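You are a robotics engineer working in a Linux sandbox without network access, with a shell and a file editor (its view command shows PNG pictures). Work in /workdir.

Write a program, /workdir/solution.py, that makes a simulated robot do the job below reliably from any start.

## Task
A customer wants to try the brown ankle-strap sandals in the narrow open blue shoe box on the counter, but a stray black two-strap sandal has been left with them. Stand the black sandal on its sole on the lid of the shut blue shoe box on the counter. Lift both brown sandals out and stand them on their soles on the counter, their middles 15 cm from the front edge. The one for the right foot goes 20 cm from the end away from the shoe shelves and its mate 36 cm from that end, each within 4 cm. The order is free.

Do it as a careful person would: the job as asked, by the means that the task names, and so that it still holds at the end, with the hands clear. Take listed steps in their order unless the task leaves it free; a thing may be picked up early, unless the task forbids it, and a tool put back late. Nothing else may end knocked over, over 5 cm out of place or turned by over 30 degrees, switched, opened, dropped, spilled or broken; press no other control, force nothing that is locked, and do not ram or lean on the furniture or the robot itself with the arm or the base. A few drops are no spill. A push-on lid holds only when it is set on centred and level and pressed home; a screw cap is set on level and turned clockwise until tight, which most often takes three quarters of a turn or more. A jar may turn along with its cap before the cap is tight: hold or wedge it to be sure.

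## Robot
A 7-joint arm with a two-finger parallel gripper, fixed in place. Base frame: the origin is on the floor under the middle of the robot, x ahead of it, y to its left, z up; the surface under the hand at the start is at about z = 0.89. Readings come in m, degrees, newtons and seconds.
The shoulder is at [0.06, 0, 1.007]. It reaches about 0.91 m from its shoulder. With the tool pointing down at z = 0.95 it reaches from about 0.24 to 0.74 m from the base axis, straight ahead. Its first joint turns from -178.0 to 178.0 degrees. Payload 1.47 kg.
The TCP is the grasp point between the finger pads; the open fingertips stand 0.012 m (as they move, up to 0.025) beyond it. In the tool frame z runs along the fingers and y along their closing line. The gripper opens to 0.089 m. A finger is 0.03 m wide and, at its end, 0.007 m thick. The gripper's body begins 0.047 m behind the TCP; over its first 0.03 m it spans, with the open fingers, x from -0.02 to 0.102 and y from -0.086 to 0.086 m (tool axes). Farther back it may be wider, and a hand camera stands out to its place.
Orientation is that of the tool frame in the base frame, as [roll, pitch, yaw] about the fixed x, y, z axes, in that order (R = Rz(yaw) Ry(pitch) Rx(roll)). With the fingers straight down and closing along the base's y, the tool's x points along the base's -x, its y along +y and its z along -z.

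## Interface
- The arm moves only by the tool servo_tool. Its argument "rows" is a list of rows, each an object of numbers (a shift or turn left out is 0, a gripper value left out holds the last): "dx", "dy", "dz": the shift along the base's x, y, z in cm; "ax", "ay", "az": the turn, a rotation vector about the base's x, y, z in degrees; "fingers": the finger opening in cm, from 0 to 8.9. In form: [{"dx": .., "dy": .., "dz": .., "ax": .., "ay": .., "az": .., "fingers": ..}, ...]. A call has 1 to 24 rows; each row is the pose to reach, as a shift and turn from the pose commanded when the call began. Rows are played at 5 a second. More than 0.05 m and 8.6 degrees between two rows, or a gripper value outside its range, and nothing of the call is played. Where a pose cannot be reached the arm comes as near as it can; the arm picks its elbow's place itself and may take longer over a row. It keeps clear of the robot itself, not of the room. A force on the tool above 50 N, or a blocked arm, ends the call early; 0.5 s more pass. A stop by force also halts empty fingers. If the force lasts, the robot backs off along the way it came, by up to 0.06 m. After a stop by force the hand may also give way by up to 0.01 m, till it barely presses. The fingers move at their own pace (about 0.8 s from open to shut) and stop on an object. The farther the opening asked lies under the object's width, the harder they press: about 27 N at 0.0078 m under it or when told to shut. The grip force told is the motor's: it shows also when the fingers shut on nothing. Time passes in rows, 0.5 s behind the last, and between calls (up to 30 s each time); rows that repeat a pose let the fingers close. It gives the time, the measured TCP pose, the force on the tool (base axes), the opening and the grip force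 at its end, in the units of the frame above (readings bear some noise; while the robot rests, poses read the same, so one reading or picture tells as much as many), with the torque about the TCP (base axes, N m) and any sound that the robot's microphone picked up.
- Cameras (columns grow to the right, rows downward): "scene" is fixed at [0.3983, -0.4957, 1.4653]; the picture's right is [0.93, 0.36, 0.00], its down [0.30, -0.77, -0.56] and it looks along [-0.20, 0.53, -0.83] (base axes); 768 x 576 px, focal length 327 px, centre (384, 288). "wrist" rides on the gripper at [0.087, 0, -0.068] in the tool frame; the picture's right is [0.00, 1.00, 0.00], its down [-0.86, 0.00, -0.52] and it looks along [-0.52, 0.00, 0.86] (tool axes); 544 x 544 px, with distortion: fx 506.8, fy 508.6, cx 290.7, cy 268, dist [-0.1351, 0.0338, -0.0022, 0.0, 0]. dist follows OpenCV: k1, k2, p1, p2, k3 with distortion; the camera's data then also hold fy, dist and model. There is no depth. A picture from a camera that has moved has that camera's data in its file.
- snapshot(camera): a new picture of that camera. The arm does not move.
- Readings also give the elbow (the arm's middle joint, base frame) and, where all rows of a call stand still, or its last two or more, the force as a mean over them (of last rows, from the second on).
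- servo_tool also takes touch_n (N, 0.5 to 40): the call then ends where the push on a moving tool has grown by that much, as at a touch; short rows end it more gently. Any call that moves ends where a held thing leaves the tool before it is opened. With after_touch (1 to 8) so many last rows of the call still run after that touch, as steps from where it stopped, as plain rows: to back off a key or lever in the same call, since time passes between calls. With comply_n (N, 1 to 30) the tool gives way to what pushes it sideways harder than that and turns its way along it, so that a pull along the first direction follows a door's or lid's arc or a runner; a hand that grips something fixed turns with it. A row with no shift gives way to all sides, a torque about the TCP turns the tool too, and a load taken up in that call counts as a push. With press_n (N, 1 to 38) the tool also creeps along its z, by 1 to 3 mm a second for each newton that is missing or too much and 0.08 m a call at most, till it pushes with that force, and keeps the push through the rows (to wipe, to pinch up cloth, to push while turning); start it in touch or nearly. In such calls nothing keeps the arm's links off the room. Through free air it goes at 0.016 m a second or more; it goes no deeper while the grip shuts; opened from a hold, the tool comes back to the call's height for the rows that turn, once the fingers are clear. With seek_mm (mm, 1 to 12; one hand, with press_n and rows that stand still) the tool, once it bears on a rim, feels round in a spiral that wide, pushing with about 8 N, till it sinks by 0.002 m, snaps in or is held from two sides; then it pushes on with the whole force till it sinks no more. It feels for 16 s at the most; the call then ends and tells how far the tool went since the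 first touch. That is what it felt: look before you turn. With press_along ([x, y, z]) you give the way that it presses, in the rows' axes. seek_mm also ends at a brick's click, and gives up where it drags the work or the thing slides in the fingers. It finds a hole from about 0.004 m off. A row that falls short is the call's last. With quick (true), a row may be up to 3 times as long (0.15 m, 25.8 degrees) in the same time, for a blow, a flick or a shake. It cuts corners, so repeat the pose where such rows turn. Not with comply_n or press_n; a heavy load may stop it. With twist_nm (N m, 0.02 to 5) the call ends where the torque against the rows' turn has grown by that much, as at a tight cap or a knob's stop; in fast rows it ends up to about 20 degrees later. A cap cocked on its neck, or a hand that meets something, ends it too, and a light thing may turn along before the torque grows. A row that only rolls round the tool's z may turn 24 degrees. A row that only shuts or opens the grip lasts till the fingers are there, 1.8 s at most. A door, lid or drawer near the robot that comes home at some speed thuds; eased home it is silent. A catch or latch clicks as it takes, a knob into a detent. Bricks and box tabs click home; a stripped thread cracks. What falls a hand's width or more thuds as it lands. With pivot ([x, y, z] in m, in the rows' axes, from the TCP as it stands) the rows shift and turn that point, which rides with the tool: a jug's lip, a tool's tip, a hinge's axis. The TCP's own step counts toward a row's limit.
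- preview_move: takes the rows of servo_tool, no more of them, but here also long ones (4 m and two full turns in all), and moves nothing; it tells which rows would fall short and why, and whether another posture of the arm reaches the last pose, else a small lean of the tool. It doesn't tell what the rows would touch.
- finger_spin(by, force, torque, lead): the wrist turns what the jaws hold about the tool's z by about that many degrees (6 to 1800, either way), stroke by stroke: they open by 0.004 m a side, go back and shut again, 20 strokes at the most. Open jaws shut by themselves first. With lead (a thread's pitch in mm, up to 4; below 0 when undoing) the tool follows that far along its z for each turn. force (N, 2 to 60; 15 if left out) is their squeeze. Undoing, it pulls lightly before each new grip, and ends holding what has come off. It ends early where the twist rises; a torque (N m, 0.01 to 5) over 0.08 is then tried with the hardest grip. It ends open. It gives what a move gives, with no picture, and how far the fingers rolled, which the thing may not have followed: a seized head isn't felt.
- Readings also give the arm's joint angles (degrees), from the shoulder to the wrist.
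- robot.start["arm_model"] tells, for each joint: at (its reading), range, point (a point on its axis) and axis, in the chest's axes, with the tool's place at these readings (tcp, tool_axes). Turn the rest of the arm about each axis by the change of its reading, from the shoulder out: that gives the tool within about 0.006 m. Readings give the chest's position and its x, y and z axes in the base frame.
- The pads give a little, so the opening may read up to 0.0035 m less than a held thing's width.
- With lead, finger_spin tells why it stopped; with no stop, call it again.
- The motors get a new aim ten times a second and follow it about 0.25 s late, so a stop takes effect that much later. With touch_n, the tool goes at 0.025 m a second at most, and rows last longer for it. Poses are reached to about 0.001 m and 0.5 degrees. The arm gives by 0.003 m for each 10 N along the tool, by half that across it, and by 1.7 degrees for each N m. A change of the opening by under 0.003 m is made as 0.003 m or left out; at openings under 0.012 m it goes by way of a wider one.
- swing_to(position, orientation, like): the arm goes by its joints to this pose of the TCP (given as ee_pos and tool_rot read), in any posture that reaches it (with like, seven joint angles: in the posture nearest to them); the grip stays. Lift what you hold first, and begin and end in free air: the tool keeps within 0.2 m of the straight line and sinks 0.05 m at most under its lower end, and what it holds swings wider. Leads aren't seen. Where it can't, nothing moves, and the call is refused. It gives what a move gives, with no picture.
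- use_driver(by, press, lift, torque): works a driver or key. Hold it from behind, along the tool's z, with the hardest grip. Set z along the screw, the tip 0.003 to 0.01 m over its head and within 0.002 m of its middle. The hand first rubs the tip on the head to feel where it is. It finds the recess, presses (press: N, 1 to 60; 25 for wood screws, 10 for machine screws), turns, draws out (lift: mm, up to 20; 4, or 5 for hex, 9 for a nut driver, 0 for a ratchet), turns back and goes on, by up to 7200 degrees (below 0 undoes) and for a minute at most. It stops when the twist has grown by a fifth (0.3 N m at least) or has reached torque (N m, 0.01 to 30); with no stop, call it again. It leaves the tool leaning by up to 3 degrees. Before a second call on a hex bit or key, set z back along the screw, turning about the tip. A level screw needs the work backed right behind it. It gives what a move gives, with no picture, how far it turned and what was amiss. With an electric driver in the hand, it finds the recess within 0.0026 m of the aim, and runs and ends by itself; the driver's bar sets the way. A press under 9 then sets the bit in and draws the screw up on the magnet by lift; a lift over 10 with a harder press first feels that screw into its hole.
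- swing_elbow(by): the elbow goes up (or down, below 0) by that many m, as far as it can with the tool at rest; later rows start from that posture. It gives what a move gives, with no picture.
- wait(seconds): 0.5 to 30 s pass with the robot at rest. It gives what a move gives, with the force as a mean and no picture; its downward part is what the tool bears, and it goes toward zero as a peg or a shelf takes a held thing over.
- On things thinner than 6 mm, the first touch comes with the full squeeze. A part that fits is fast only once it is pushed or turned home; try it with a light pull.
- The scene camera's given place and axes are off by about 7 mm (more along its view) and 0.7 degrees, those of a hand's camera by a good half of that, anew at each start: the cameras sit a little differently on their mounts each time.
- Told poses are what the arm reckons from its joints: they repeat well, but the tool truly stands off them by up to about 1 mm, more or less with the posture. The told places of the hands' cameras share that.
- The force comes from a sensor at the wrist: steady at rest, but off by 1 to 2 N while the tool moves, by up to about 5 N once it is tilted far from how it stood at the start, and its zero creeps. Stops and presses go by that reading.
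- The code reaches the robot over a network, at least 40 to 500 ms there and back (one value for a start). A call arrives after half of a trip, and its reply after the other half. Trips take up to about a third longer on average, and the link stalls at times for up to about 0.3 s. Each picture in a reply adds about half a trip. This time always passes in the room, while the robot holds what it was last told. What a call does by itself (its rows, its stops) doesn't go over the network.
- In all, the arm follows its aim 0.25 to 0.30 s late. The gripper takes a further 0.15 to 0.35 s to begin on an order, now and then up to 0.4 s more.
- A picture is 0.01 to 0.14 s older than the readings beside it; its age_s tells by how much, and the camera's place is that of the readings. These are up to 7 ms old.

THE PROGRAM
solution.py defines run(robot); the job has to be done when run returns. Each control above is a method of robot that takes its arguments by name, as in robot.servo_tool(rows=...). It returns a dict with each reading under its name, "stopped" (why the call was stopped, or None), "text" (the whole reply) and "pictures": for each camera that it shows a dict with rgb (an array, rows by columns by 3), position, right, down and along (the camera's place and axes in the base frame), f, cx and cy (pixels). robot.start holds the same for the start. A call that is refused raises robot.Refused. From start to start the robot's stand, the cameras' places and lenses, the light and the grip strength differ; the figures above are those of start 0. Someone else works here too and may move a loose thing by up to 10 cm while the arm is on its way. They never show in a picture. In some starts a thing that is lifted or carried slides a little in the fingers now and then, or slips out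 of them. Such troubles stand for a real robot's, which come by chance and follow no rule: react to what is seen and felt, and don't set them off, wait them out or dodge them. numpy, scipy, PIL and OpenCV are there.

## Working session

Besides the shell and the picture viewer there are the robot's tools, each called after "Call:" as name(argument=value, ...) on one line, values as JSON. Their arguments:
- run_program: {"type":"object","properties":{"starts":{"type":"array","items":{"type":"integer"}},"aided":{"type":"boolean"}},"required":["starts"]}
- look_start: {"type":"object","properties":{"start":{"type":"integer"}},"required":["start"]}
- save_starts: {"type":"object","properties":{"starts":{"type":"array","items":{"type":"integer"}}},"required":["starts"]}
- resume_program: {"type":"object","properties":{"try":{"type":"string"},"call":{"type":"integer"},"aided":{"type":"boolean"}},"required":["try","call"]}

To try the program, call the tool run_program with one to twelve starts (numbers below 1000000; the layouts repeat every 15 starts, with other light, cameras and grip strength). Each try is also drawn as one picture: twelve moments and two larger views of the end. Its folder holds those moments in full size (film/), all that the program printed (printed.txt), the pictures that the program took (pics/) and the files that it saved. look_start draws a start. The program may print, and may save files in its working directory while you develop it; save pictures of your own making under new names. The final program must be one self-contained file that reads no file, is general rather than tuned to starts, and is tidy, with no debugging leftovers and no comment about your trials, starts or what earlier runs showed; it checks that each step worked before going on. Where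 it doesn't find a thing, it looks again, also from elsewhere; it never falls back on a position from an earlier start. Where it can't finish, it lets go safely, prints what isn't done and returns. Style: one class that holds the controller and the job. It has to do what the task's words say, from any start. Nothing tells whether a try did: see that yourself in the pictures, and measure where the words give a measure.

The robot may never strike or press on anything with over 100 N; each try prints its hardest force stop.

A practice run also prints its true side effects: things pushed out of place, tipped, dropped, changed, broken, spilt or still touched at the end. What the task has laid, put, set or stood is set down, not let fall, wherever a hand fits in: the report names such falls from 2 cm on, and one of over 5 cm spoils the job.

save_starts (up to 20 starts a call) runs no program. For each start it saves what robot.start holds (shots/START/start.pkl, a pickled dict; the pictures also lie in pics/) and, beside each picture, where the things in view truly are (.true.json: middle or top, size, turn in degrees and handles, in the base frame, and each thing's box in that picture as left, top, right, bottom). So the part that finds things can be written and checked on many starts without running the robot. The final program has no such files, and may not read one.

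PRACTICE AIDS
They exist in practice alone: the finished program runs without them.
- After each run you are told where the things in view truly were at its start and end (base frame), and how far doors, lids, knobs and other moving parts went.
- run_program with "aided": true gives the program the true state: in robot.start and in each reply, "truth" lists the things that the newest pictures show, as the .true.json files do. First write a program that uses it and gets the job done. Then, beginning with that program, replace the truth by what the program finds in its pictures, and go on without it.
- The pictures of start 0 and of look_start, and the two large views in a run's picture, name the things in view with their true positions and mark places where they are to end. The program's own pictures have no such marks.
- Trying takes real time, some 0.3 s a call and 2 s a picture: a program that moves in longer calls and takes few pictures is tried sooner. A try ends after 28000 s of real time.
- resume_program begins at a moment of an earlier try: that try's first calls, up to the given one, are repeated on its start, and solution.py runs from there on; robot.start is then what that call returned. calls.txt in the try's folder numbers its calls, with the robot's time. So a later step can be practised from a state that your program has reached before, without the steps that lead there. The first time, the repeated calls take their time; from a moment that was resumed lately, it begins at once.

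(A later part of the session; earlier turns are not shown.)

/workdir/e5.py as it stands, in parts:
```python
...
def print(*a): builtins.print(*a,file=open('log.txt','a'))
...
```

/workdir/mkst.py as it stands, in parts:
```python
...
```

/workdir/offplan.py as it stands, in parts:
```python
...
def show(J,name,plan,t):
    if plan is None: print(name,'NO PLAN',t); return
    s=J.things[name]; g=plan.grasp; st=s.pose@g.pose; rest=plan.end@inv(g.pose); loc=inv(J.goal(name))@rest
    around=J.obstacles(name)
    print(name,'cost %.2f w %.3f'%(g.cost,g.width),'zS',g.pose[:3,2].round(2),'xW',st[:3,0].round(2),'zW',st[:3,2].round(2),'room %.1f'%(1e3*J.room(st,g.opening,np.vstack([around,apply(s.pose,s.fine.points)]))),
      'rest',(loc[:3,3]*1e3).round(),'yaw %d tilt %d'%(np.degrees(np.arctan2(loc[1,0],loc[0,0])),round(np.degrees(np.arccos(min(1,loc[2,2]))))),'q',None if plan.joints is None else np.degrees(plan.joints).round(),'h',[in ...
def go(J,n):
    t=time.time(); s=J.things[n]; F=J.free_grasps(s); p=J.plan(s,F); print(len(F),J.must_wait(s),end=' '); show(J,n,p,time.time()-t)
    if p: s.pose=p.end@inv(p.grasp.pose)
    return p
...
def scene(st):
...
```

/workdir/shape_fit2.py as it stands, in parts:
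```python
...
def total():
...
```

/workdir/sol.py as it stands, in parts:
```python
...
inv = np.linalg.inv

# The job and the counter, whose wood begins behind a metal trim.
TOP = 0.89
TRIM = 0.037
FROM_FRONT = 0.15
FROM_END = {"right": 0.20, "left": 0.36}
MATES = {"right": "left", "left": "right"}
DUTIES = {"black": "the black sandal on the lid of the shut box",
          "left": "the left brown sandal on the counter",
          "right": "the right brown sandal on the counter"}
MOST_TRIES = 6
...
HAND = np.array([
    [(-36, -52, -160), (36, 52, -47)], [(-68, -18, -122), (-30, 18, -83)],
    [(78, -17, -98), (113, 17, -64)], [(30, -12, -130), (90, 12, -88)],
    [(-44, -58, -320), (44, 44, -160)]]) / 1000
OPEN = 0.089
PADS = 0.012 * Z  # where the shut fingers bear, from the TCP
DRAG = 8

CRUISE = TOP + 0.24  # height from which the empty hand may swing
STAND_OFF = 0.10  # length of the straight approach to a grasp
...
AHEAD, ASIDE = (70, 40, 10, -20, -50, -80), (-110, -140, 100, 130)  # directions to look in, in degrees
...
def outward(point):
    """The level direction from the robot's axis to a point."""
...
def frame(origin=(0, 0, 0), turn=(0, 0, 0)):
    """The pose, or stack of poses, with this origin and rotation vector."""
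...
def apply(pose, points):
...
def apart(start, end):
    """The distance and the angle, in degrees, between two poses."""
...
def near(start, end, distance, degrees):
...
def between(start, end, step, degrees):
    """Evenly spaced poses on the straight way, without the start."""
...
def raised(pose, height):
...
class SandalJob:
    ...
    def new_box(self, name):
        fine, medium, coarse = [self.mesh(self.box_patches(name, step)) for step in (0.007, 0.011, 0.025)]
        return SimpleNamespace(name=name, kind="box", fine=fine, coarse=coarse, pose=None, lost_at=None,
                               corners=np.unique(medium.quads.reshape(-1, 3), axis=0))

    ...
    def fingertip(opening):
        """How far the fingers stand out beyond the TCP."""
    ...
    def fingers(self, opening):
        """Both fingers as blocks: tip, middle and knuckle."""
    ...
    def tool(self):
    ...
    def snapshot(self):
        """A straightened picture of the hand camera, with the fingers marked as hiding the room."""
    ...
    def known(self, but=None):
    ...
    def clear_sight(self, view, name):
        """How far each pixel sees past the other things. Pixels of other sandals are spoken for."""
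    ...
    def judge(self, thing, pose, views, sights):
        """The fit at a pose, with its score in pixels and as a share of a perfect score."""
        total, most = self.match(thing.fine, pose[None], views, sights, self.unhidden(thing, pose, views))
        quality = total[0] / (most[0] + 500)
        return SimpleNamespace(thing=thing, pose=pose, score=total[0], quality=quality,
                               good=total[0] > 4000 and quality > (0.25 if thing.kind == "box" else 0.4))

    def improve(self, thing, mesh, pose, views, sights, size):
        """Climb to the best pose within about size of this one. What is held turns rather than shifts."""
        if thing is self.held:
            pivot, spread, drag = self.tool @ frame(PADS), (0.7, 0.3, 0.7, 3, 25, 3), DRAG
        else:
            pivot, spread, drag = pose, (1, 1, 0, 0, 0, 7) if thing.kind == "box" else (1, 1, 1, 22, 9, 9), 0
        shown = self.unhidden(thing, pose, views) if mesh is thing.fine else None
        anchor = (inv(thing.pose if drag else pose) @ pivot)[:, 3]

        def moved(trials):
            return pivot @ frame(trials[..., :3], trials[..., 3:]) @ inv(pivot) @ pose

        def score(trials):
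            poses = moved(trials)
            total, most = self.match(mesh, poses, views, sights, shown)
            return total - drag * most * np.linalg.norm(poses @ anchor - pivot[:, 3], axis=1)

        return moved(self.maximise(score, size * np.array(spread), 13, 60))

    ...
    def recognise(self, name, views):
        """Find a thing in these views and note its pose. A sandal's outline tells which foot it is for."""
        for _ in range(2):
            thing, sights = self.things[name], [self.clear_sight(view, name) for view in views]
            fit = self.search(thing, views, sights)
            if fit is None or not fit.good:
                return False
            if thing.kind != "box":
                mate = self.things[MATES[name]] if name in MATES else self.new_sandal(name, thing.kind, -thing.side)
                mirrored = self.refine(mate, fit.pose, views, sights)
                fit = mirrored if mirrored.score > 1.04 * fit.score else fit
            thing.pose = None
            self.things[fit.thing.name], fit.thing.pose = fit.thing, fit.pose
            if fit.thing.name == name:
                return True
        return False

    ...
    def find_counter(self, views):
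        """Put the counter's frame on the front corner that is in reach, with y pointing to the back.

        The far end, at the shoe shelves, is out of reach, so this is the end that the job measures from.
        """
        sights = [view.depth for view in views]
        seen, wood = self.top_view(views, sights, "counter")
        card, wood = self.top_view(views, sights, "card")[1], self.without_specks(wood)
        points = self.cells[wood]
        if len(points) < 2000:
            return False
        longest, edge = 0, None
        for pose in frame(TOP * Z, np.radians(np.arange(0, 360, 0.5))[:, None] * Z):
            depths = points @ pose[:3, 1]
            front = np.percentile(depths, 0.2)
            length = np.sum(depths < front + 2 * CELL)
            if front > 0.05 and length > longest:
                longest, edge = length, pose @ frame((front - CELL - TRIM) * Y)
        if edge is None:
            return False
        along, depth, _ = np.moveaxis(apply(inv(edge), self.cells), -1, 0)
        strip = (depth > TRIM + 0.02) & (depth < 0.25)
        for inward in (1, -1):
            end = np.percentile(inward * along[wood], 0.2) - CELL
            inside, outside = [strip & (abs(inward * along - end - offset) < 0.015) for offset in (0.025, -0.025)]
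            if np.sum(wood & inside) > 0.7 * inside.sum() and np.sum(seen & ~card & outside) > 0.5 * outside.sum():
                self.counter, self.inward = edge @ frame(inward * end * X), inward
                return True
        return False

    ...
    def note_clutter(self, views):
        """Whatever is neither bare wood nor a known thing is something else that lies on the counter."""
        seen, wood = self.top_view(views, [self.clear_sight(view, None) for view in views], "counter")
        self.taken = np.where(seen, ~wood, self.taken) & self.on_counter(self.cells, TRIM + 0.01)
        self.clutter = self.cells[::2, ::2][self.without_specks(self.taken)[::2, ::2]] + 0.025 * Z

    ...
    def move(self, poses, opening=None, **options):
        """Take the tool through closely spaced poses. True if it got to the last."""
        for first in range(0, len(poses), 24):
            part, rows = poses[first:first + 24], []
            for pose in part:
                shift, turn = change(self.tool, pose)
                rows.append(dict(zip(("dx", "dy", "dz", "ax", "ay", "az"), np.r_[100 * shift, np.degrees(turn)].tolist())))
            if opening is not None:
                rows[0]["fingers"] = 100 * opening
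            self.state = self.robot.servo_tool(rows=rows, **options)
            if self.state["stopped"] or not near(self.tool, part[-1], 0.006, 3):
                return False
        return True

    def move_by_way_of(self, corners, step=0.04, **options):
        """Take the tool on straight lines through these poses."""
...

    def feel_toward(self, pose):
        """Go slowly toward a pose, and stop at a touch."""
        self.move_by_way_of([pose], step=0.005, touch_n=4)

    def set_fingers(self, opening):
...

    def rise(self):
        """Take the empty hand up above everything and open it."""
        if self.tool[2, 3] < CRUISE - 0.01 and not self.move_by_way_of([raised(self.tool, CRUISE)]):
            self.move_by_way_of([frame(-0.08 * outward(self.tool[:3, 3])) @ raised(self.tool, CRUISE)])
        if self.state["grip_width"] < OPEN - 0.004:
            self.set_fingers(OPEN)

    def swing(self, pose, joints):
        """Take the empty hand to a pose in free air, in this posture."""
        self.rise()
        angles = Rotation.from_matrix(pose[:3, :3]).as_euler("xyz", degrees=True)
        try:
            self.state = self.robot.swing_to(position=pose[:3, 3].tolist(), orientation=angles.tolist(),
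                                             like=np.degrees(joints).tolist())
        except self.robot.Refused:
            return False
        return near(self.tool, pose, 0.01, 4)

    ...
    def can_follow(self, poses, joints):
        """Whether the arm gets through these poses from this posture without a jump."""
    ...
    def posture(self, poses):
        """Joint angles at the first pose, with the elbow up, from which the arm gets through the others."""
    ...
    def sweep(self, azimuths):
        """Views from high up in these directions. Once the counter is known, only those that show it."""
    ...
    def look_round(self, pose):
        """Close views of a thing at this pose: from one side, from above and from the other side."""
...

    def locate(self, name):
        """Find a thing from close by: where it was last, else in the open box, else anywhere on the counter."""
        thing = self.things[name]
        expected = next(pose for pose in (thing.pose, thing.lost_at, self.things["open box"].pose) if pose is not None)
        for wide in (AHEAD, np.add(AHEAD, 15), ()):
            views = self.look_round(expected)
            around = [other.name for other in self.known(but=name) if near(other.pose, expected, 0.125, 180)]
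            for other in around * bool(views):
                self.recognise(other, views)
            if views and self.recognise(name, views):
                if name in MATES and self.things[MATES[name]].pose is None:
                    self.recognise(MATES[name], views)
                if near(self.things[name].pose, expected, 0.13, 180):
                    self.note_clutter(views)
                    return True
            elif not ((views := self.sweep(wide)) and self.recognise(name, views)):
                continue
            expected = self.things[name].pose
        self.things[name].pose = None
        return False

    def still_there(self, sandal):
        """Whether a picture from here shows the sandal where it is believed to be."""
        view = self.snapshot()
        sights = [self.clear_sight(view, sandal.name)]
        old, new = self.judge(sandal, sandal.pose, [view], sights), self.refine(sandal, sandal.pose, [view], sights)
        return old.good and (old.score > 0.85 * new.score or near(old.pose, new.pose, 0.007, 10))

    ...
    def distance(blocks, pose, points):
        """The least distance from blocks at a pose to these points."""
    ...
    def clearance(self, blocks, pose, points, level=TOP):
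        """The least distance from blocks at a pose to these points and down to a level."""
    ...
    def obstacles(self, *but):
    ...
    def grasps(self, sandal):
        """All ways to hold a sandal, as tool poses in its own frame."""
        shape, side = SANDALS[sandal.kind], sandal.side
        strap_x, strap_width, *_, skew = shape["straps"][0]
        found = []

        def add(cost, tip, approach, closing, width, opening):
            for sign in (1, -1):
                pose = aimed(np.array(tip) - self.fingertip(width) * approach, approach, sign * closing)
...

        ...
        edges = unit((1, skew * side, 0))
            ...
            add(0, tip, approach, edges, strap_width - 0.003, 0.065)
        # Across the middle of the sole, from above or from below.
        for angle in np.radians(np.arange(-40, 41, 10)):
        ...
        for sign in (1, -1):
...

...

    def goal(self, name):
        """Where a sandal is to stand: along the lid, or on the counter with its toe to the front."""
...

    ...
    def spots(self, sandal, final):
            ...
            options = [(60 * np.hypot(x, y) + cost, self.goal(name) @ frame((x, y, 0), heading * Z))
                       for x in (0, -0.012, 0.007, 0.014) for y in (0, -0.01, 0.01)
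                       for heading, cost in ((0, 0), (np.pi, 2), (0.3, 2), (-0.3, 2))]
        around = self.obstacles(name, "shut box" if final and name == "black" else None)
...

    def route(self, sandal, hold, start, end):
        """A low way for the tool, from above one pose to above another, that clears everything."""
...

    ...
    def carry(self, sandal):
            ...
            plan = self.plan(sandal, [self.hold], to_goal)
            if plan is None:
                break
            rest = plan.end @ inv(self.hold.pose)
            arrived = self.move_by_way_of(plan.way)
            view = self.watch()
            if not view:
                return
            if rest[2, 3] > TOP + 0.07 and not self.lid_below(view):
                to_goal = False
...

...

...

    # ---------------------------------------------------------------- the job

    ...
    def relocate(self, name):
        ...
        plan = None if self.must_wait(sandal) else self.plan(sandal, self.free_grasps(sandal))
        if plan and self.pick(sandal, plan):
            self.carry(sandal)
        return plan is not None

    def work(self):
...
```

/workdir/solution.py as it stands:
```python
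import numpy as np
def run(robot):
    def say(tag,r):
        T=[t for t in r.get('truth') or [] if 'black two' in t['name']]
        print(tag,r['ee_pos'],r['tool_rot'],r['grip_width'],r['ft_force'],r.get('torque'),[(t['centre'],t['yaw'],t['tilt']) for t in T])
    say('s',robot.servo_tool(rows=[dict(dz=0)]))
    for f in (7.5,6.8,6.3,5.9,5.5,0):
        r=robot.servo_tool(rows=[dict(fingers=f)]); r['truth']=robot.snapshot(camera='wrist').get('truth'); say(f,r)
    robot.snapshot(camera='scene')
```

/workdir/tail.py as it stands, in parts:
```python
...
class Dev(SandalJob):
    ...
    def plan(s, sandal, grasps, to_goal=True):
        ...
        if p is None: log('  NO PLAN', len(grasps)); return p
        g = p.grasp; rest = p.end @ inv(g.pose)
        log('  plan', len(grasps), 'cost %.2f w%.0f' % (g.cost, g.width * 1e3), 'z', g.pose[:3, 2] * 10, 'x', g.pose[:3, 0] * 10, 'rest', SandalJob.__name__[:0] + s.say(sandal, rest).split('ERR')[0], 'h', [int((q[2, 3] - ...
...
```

View /workdir/v/a.jpg

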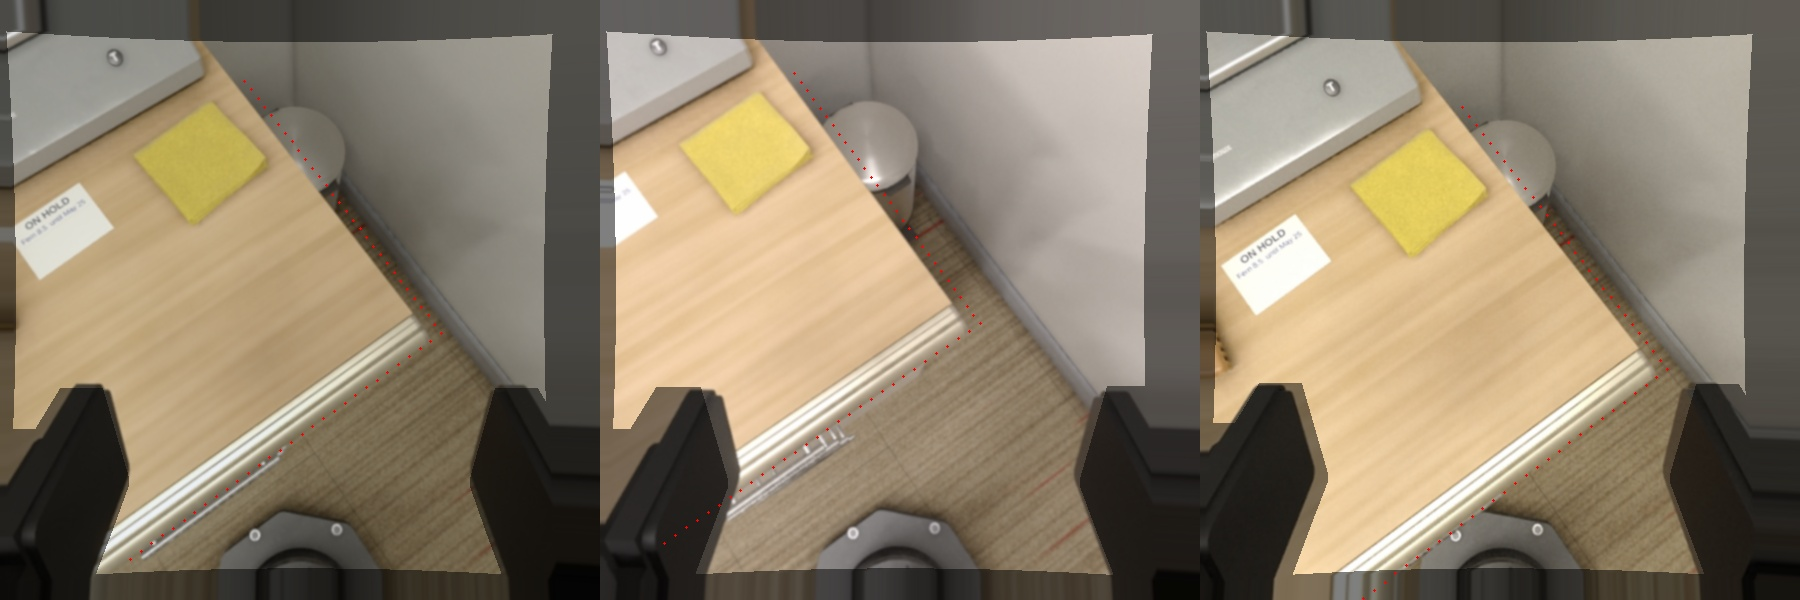

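View /workdir/runs/008_start1/film.png

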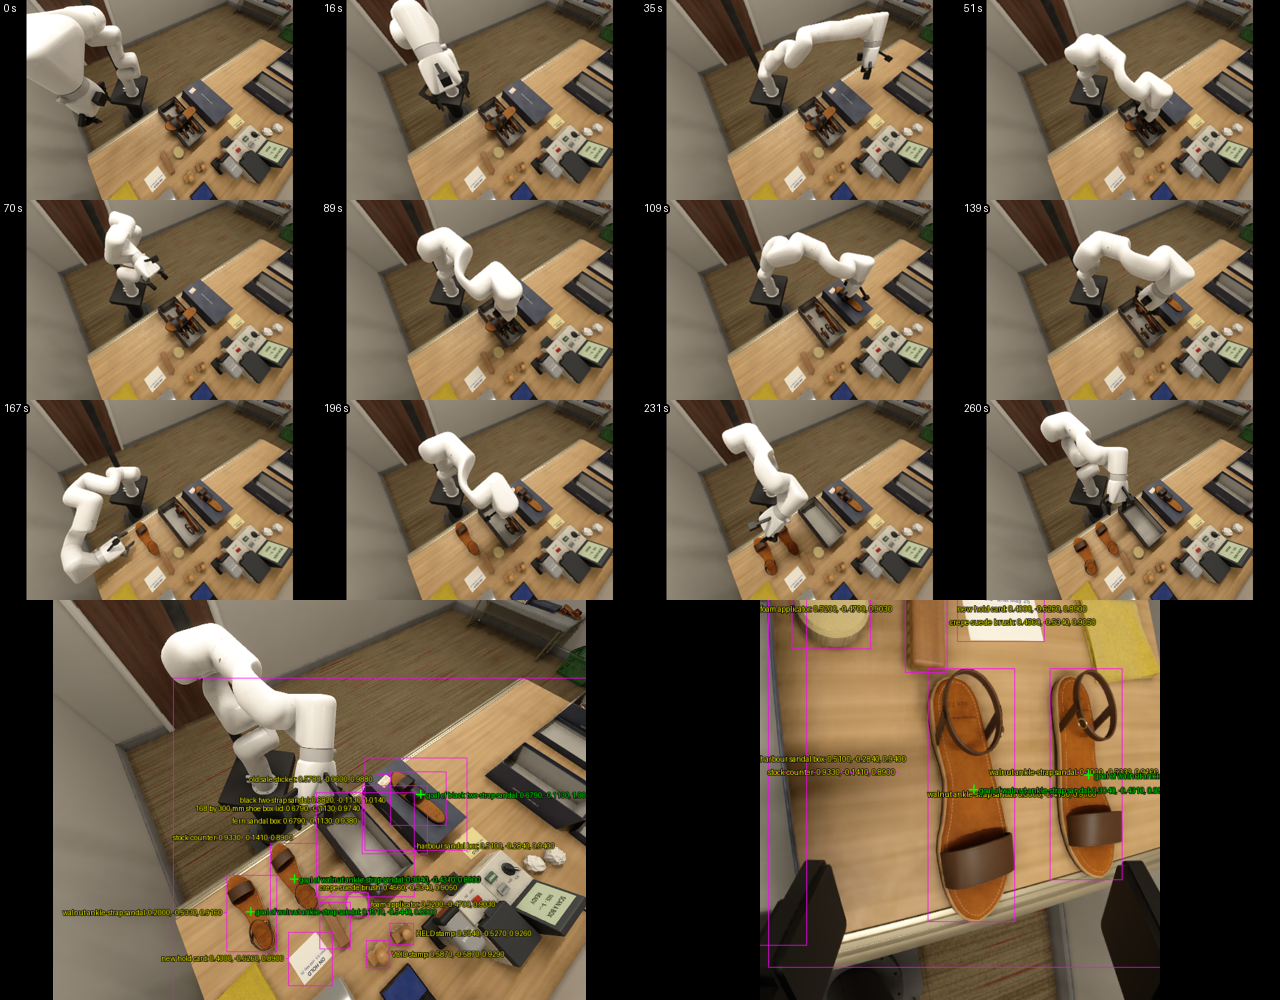

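```bash
cd /workdir; export OMP_NUM_THREADS=1 OPENBLAS_NUM_THREADS=1; python3 - <<'EOF'
s=open('sol.py').read()
def rep(a,b,n=1):
    global s
    assert s.count(a)>=1,a
    s=s.replace(a,b)
def section(a,b,new):
    global s
    i=s.index(a); j=s.index(b,i); s=s[:i]+new+s[j:]
rep('''# The job and the counter, whose wood begins behind a metal trim.
TOP = 0.89
TRIM = 0.037
''','''# The job and the counter, whose wood shows from a little inside its front and its end.
TOP = 0.89
FRONT_TRIM, END_TRIM = 0.035, 0.01
''')
rep('CELL - TRIM)','CELL - FRONT_TRIM)'); rep('> TRIM + 0.02','> FRONT_TRIM + 0.02'); rep('cells, TRIM + 0.01','cells, FRONT_TRIM + 0.01')
rep('edge @ frame(inward * end * X)','edge @ frame(inward * (end - END_TRIM) * X)')
rep('DRAG = 8\n','')
rep('(0.7, 0.3, 0.7, 3, 25, 3), DRAG','(0.7, 0.3, 0.7, 3, 25, 3), 5')
rep('''score=total[0], quality=quality,
''','''score=total[0], seen=most[0], quality=quality,
''')
rep('''pose=None, lost_at=None,
                               corners=np.unique(coarse.quads.reshape(-1, 3), axis=0),''','''pose=None, lost_at=None,
                               misses=[], corners=np.unique(coarse.quads.reshape(-1, 3), axis=0),''')
rep('''                rows.append(dict(zip(("dx", "dy", "dz", "ax", "ay", "az"), np.r_[100 * shift, np.degrees(turn)].tolist())))
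''','''                rows.append(dict(zip(ROW_KEYS, np.r_[100 * shift, np.degrees(turn)].tolist())))
''')
rep('''CRUISE = TOP + 0.24''','''ROW_KEYS = ("dx", "dy", "dz", "ax", "ay", "az")
CRUISE = TOP + 0.24''')
section('    def rise(self):','    def swing(','''    def above(self, pose):
        """The pose at cruising height over this one, drawn in toward the robot as far as its reach asks."""
        for inward in (0, 0.04, 0.08):
            high = frame(-inward * outward(pose[:3, 3])) @ raised(pose, CRUISE)
            if self.posture([high]) is not None:
                return high
        return raised(pose, CRUISE)

    def rise(self):
        """Take the empty hand up above everything and open it."""
        if self.tool[2, 3] < CRUISE - 0.01:
            self.move_by_way_of([self.above(self.tool)])
        if self.state["grip_width"] < OPEN - 0.004:
            self.set_fingers(OPEN)

''')
section('    def locate(self, name):','    def still_there','''    def inspect(self, name, expected):
        """Find a thing, and its neighbours anew, from close by a pose. If it lies off to a side, look again."""
        for _ in range(2):
            views = self.look_round(expected)
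            for other in self.known(but=name):
                if near(other.pose, expected, 0.125, 180):
                    self.recognise(other.name, views)
            if not self.recognise(name, views):
                return False
            if name in MATES and self.things[MATES[name]].pose is None:
                self.recognise(MATES[name], views)
            self.note_clutter(views)
            before, expected = expected, self.things[name].pose
            if near(before, expected, 0.13, 180):
                break
        return True

    def locate(self, name):
        """Find a thing: where it was last, else in the open box, else anywhere on the counter."""
        thing = self.things[name]
        places = (thing.pose, thing.lost_at, self.things["open box"].pose)
        if self.inspect(name, next(pose for pose in places if pose is not None)):
            return True
        for azimuths in (AHEAD, np.add(AHEAD, 15)):
            if self.recognise(name, self.sweep(azimuths)) and self.inspect(name, self.things[name].pose):
                return True
        self.things[name].pose = None
        return False

''')
rep('''        for _ in range(2):
            thing, sights = self.things[name]''','''        for _ in range(2 if views else 0):
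            thing, sights = self.things[name]''')
section('        # Across the middle of the sole','    def goal(','''        # Across the middle of the sole: from above, as deep as there is room for, or from below.
        for angle in np.radians(np.arange(-40, 41, 10)):
            approach, rise = np.array([np.sin(angle), 0, -np.cos(angle)]), 0.015 * abs(np.sin(angle))
            x = 0.004 + 0.012 * approach[0]
            y = sandal.corners[abs(sandal.corners[:, 0] - x) < 0.015, 1]
            middle, width = (y.min() + y.max()) / 2, np.ptp(y)
            for cost, height in ((0, -0.003), (0.5, 0.002 + rise), (1, 0.004 + rise)):
                add(cost + (sandal.kind == "brown"), (x, middle, height), approach, Y, width, OPEN)
            add(1, (x, middle, 0.022), approach * (1, 1, -1), Y, width, OPEN)
        # By the footbed and the underside, from either side.
        for sign in (1, -1):
            add(2, (shape["waist"], 0.0045 * side, 0.006), sign * Y, Z, 0.009, 0.034)
        return found

    def free_grasps(self, sandal):
        """The grasps that the arm can get to from above. Tight ones and those that have failed cost more."""
        around = self.obstacles(sandal.name)
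        everything = np.vstack([around, apply(sandal.pose, sandal.fine.points)])
        free = []
        for grasp in self.grasps(sandal):
            pose = sandal.pose @ grasp.pose
            if pose[2, 2] > -0.4:
                continue
            path = [pose @ frame(-back * Z) for back in np.linspace(STAND_OFF, 0, 6)]
            room = min(self.room(pose, grasp.width, around),
                       *(self.room(step, grasp.opening, everything) for step in path))
            if room <= 0:
                continue
            grasp.entry = [self.above(path[0]), path[0], pose]
            if self.posture(grasp.entry) is not None:
                grasp.cost += 1 + pose[2, 2] + 2 * max(0, 1 - room / 0.005)
                grasp.cost += 2 * (self.distance(self.fingers(grasp.opening), pose, self.clutter) < 0.004)
                grasp.cost += sum(near(grasp.pose, miss, 0.002, 2) for miss in sandal.misses)
                free.append(grasp)
        return free

''')
rep('((0, 0), (np.pi, 2), (0.3, 2), (-0.3, 2))','((0, 0), (np.pi, 4), (0.3, 4), (-0.3, 4))')
rep('for x in (0, -0.012, 0.007, 0.014) for y in (0, -0.01, 0.01)','for x in (0, -0.012, 0.006, 0.012) for y in (0, -0.01, 0.01)')
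section('    def route(','    # ---------------------------------------------------------------- the job','''    def route(self, sandal, grasp, start, end):
        """A low way for the tool, from above one pose to above another, that clears everything."""
        around = np.vstack([self.obstacles(sandal.name), self.clutter])
        hand = np.vstack([HAND, self.fingers(grasp.width)])
        poses, heights = [start, *between(start, end, 0.035, 14)], []
        for pose in poses:
            pose = raised(pose, CRUISE + 0.1)
            while (spare := min(self.clearance(hand, pose, around) - 0.02,
                                self.clearance(sandal.blocks, pose @ inv(grasp.pose), around) - 0.025)) > 0.003:
                pose = frame(-spare * Z) @ pose
            heights.append(pose[2, 3])
        heights = np.minimum(np.maximum.accumulate(heights), np.maximum.accumulate(heights[::-1])[::-1])
        return [raised(pose, height) for pose, height in zip(poses, heights)]

    def set_downs(self, sandal, grasps, final):
        """Ways to set a sandal down, cheapest first.

        Where the hand can't stand it flat, it comes down rolled a little and settles, turning in the
        fingers. Away from its goal it may also be left on its side. The tool is at end when the sandal
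        first touches and at low when it has settled.
        """
        rolls = (0, 5, 10, 15, 20, 25) if final else (0, 15, 30, 45, 90, 105, 120)
        spots, options = self.spots(sandal, final), []
        for roll in np.union1d(rolls, np.negative(rolls)):
            rolled = frame(turn=np.radians(roll) * X)
            rolled = frame(-apply(rolled, sandal.corners)[:, 2].min() * Z) @ rolled
            for grasp in grasps:
                end = rolled @ grasp.pose
                sink = max(0, (end @ frame(PADS) - grasp.pose @ frame(PADS))[2, 3]) if final else 0
                low = frame(-sink * Z) @ end
                if self.room(low, grasp.opening, np.zeros((0, 3)), level=0) < 0.001:
                    continue
                for cost, spot in spots:
                    cost += grasp.cost + abs(roll) / (15 if final else 30)
                    cost += apart(sandal.pose @ grasp.pose, spot @ end)[1] / 180
                    options.append(SimpleNamespace(cost=cost, grasp=grasp, spot=spot, rest=spot @ rolled,
                                                   end=spot @ end, low=spot @ low))
        return sorted(options, key=lambda option: option.cost)

    def plan(self, sandal, grasps, to_goal=True):
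        """The cheapest way to carry a sandal to its goal or, failing that, to a free spot. None if there is none."""
        around = self.obstacles(sandal.name)
        for final in (True, False) if to_goal else (False,):
            solved = 0
            for plan in self.set_downs(sandal, grasps, final):
                grasp, away = plan.grasp, plan.low @ frame(-0.06 * Z)
                if min(self.room(pose, grasp.opening, around) for pose in (plan.low, away)) < 0:
                    continue
                if (solved := solved + 1) > 150:
                    break
                if self.posture([plan.low, away]) is None:
                    continue
                plan.way = self.route(sandal, grasp, sandal.pose @ grasp.pose, plan.end)
                path = [*plan.way, plan.low, away, self.above(away)]
                if self.held:
                    if self.can_follow(path, np.radians(self.state["joint angles"])):
                        return plan
                elif (joints := self.posture(grasp.entry + path)) is not None:
                    plan.joints = joints
                    return plan
        return None

    # ---------------------------------------------------------------- handling

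    def pick(self, sandal, plan):
        """Grip a sandal and lift it. False if it wasn't where it had been seen or the fingers missed it."""
        grasp = plan.grasp
        high, before, pose = grasp.entry
        if not (self.swing(high, plan.joints)
                and self.move_by_way_of([before], opening=grasp.opening) and self.still_there(sandal)):
            return False
        self.feel_toward(pose)
        if near(self.tool, pose, 0.006, 3) and self.still_there(sandal):
            self.set_fingers(0)
            if 0.7 * grasp.width < self.state["grip_width"] < grasp.width + 0.008:
                self.held, self.hold = sandal, SimpleNamespace(**vars(grasp))
                self.move_by_way_of(plan.way[:1], step=0.015)
                return True
            self.set_fingers(grasp.opening)
        self.move_by_way_of([before], step=0.02)
        return False

    def watch(self):
        """See how the sandal now sits in the fingers. Gives the view, or None if the sandal has slipped out."""
        sandal, hold = self.held, self.hold
        sandal.pose = self.tool @ inv(hold.pose)
        if self.state["grip_width"] < 0.35 * hold.width:
            sandal.lost_at = frame((TOP + 0.05 - sandal.pose[2, 3]) * Z) @ sandal.pose
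            self.held = sandal.pose = None
            return None
        view = self.snapshot()
        old, new = [fit(sandal, sandal.pose, [view], [view.depth]) for fit in (self.judge, self.refine)]
        if new.good and new.quality > old.quality + 0.05:
            sandal.pose, hold.pose = new.pose, inv(new.pose) @ self.tool
        return view

    def lid_below(self, view):
        """Whether the view past the held sandal, as far as it can tell, shows the lid where it was."""
        lid = self.things["shut box"]
        sight = cv2.erode(self.clear_sight(view, lid.name), np.ones((15, 15)))
        fit = self.judge(lid, lid.pose, [view], [sight])
        return fit.quality > 0.55 or fit.seen < 3000

    def carry(self, sandal):
        """Carry the held sandal to its place and lower it till it rests, planning anew whenever it slides."""
        to_goal = True
        for _ in range(6):
            if not (plan := self.watch() and self.plan(sandal, [self.hold], to_goal)):
                break
            arrived = self.move_by_way_of(plan.way)
            if not (view := self.watch()):
                break
            if plan.spot[2, 3] > TOP + 0.05 and not self.lid_below(view):
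                to_goal = False
            elif arrived and near(plan.end @ inv(self.hold.pose), plan.rest, 0.012, 8):
                self.feel_toward(frame(-0.015 * Z) @ plan.low)
                if not self.watch():
                    break
                if near(sandal.pose, plan.rest, 0.016, 13) or near(sandal.pose, plan.spot, 0.016, 13):
                    self.release()
                    break
                self.move_by_way_of(plan.way[-1:], step=0.015)
        if self.held:
            self.let_go()

    def release(self):
        """Open the fingers and draw them back."""
        self.set_fingers(self.hold.opening)
        self.held = None
        self.move_by_way_of([self.tool @ frame(-0.06 * Z)], step=0.015)

    def let_go(self):
        """Lower the held sandal onto whatever is below it, and release it there."""
        self.feel_toward(frame((TOP - self.tool[2, 3]) * Z) @ self.tool)
        self.held.pose = self.tool @ inv(self.hold.pose)
        self.release()

''')
rep('''        if plan and self.pick(sandal, plan):
            self.carry(sandal)
        return plan is not None
''','''        if plan is None:
            return False
        if self.pick(sandal, plan):
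            self.carry(sandal)
        else:
            sandal.misses.append(plan.grasp.pose)
        return True
''')
open('sol.py','w').write(s)
EOF
python3 - <<'EOF'
s=open('/workdir/offplan.py').read()
s=s.replace("rest=plan.end@inv(g.pose); loc","rest=plan.rest; loc").replace("None if plan.joints is None else np.degrees(plan.joints).round()","np.degrees(plan.joints).round(),'sink %.0f'%((plan.end-plan.low)[2,3]*1e3),'tip %.0f'%(1e3*(g.pose[2,3]+g.pose[2,2]*J.fingertip(g.width)))").replace("if p: s.pose=p.end@inv(p.grasp.pose)","if p: s.pose=p.spot")
open('/workdir/offplan.py','w').write(s)
EOF
python3 mkst.py >/dev/null; cat > t.py <<'EOF'
from offplan import *
for st in range(3):
  for order in (('left','right'),('right','left')):
    J=scene(st); print('stand',st)
    for n in ('black',)+order: go(J,n)
EOF
python3 t.py
```

```text
stand 0
47 False black cost 0.00 w 0.060 zS [ 0.  0. -1.] xW [ 0.71  0.7  -0.01] zW [ 0.   -0.02 -1.  ] room 10.3 rest [-0.  0.  0.] yaw 180 tilt 0 q [-29.   1.  -2.  89.  -1.  89. -75.] sink 0 tip -3 h [144, 143, 143, 143, 142, 142, 141, 141] t 0.9
8 False left cost 0.12 w 0.033 zS [ 0.09 -0.95 -0.31] xW [ 0.64  0.71 -0.29] zW [-0.35 -0.06 -0.93] room 4.9 rest [6. 0. 7.] yaw 0 tilt 10 q [-25.  11.   2.  75. -12. 111. -72.] sink 11 tip 28 h [212, 214, 208, 196, 170, 108, 108, 106, 95] t 0.2
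8 False right cost 0.12 w 0.033 zS [ 0.09  0.95 -0.31] xW [-0.72 -0.63 -0.28] zW [ 0.06  0.35 -0.94] room 4.9 rest [ 0.  0. 17.] yaw 0 tilt 25 q [-33.   3.  -7.  87.  18. 100.  99.] sink 25 tip 28 h [212, 212, 212, 214, 207, 156, 156, 156, 156, 150, 119, 104, 104, 104] t 0.2
stand 0
47 False black cost 0.00 w 0.060 zS [ 0.  0. -1.] xW [ 0.71  0.7  -0.01] zW [ 0.   -0.02 -1.  ] room 10.3 rest [-0.  0.  0.] yaw 180 tilt 0 q [-29.   1.  -2.  89.  -1.  89. -75.] sink 0 tip -3 h [144, 143, 143, 143, 142, 142, 141, 141] t 0.5
8 False right cost 0.12 w 0.033 zS [ 0.09  0.95 -0.31] xW [-0.72 -0.63 -0.28] zW [ 0.06  0.35 -0.94] room 4.9 rest [0. 0. 7.] yaw 0 tilt 10 q [-33.   3.  -7.  87.  18. 100.  99.] sink 11 tip 28 h [212, 212, 212, 215, 180, 132, 132, 128, 104, 96, 92, 92, 92] t 0.2
8 False left cost 0.12 w 0.033 zS [ 0.09 -0.95 -0.31] xW [ 0.64  0.71 -0.29] zW [-0.35 -0.06 -0.93] room 4.9 rest [ 6.  0. 14.] yaw 0 tilt 20 q [-25.  11.   2.  75. -12. 111. -72.] sink 21 tip 28 h [212, 213, 207, 197, 170, 114, 114, 113, 104] t 0.2
stand 1
48 False black cost 0.00 w 0.060 zS [ 0.  0. -1.] xW [ 0.71  0.7  -0.01] zW [-0.01 -0.01 -1.  ] room 10.3 rest [0. 0. 0.] yaw 0 tilt 0 q [-32.  14.  -0.  73.  -0.  94. -77.] sink 0 tip -3 h [143, 143, 143, 142, 142, 142, 141, 141] t 0.6
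6 False left cost 0.12 w 0.033 zS [ 0.09 -0.95 -0.31] xW [ 0.64  0.71 -0.28] zW [-0.34 -0.06 -0.94] room 4.9 rest [ 6. -0.  7.] yaw 0 tilt 10 q [-26.  23.   1.  60. -13. 114. -75.] sink 11 tip 28 h [211, 213, 207, 196, 170, 110, 110, 107, 95] t 0.1
9 False right cost 0.12 w 0.033 zS [ 0.09  0.95 -0.31] xW [-0.72 -0.64 -0.28] zW [ 0.06  0.35 -0.94] room 4.9 rest [ 0. -0. 17.] yaw 0 tilt 25 q [-35.  15.  -7.  72.  19. 104.  98.] sink 25 tip 28 h [212, 212, 212, 215, 184, 157, 157, 157, 153, 126, 103, 103, 103] t 0.2
stand 1
48 False black cost 0.00 w 0.060 zS [ 0.  0. -1.] xW [ 0.71  0.7  -0.01] zW [-0.01 -0.01 -1.  ] room 10.3 rest [0. 0. 0.] yaw 0 tilt 0 q [-32.  14.  -0.  73.  -0.  94. -77.] sink 0 tip -3 h [143, 143, 143, 142, 142, 142, 141, 141] t 0.6
9 False right cost 0.12 w 0.033 zS [ 0.09  0.95 -0.31] xW [-0.72 -0.64 -0.28] zW [ 0.06  0.35 -0.94] room 4.9 rest [ 0. -0.  7.] yaw 0 tilt 10 q [-35.  15.  -7.  72.  19. 104.  98.] sink 11 tip 28 h [212, 212, 212, 215, 180, 133, 133, 128, 103, 97, 90, 90, 90] t 0.2
6 False left cost 0.12 w 0.033 zS [ 0.09 -0.95 -0.31] xW [ 0.64  0.71 -0.28] zW [-0.34 -0.06 -0.94] room 4.9 rest [ 6. -0. 14.] yaw 0 tilt 20 q [-26.  23.   1.  60. -13. 114. -75.] sink 21 tip 28 h [211, 213, 204, 190, 115, 115, 115, 104] t 0.1
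stand 2
27 False black cost 0.02 w 0.060 zS [-0.17  0.   -0.98] xW [0.7  0.69 0.17] zW [ 0.08  0.16 -0.98] room 10.2 rest [-0.  0.  0.] yaw 180 tilt 0 q [-35.  34.  -0.  42.  11. 105. -78.] sink 0 tip -3 h [144, 144, 144, 144, 142, 142, 141, 141] t 2.3
8 False left cost 0.12 w 0.033 zS [ 0.09 -0.95 -0.31] xW [ 0.64  0.71 -0.28] zW [-0.33 -0.08 -0.94] room 4.9 rest [6. 0. 7.] yaw 0 tilt 10 q [-22.  29.   1.  49. -13. 118. -72.] sink 11 tip 28 h [209, 213, 206, 195, 170, 109, 109, 106, 95] t 0.4
8 False right cost 0.12 w 0.033 zS [ 0.09  0.95 -0.31] xW [-0.72 -0.63 -0.3 ] zW [ 0.09  0.34 -0.93] room 4.9 rest [ 0.  0. 17.] yaw 0 tilt 25 q [-33.  27.  -6.  54.  22. 106. 103.] sink 25 tip 28 h [208, 208, 208, 214, 184, 155, 155, 155, 153, 126, 103, 103, 103] t 0.2
stand 2
27 False black cost 0.02 w 0.060 zS [-0.17  0.   -0.98] xW [0.7  0.69 0.17] zW [ 0.08  0.16 -0.98] room 10.2 rest [-0.  0.  0.] yaw 180 tilt 0 q [-35.  34.  -0.  42.  11. 105. -78.] sink 0 tip -3 h [144, 144, 144, 144, 142, 142, 141, 141] t 2.2
8 False right cost 0.12 w 0.033 zS [ 0.09  0.95 -0.31] xW [-0.72 -0.63 -0.3 ] zW [ 0.09  0.34 -0.93] room 4.9 rest [0. 0. 7.] yaw 0 tilt 10 q [-33.  27.  -6.  54.  22. 106. 103.] sink 11 tip 28 h [208, 208, 208, 214, 180, 131, 131, 127, 103, 96, 90, 90, 90] t 0.2
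8 False left cost 0.12 w 0.033 zS [ 0.09 -0.95 -0.31] xW [ 0.64  0.71 -0.28] zW [-0.33 -0.08 -0.94] room 4.9 rest [ 6.  0. 14.] yaw 0 tilt 20 q [-22.  29.   1.  49. -13. 118. -72.] sink 21 tip 28 h [209, 212, 204, 189, 114, 114, 114, 104] t 0.4
```

```bash
cd /workdir; python3 - <<'EOF'
s=open('sol.py').read()
def rep(a,b):
    global s
    assert a in s,a
    s=s.replace(a,b)
rep('''          "left": "the left brown sandal on the counter",
          "right": "the right brown sandal on the counter"}''','''          "right": "the right brown sandal on the counter",
          "left": "the left brown sandal on the counter"}''')
rep('''    def feel_toward(self, pose):
        """Go slowly toward a pose, and stop at a touch."""
        self.move_by_way_of([pose], step=0.005, touch_n=4)''','''    def feel_toward(self, pose, force=4):
        """Go slowly toward a pose, and stop at a touch."""
        self.move_by_way_of([pose], step=0.005, touch_n=force)''')
rep('self.feel_toward(frame(-0.015 * Z) @ plan.low)','self.feel_toward(frame(-0.015 * Z) @ plan.low, force=6)')
open('sol.py','w').write(s)
t=open('tail.py').read()
t=t.replace("g = p.grasp; rest = p.end @ inv(g.pose)","g = p.grasp; rest = p.rest")
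open('tail.py','w').write(t)
EOF
cat > mk.sh <<'EOF'
#!/bin/sh
cd /workdir; if [ "$1" = final ]; then cp sol.py solution.py; else cat sol.py tail.py > solution.py; fi; python3 -c "import solution"
EOF
chmod +x mk.sh; ./mk.sh dev
```

```text
(no output)
```

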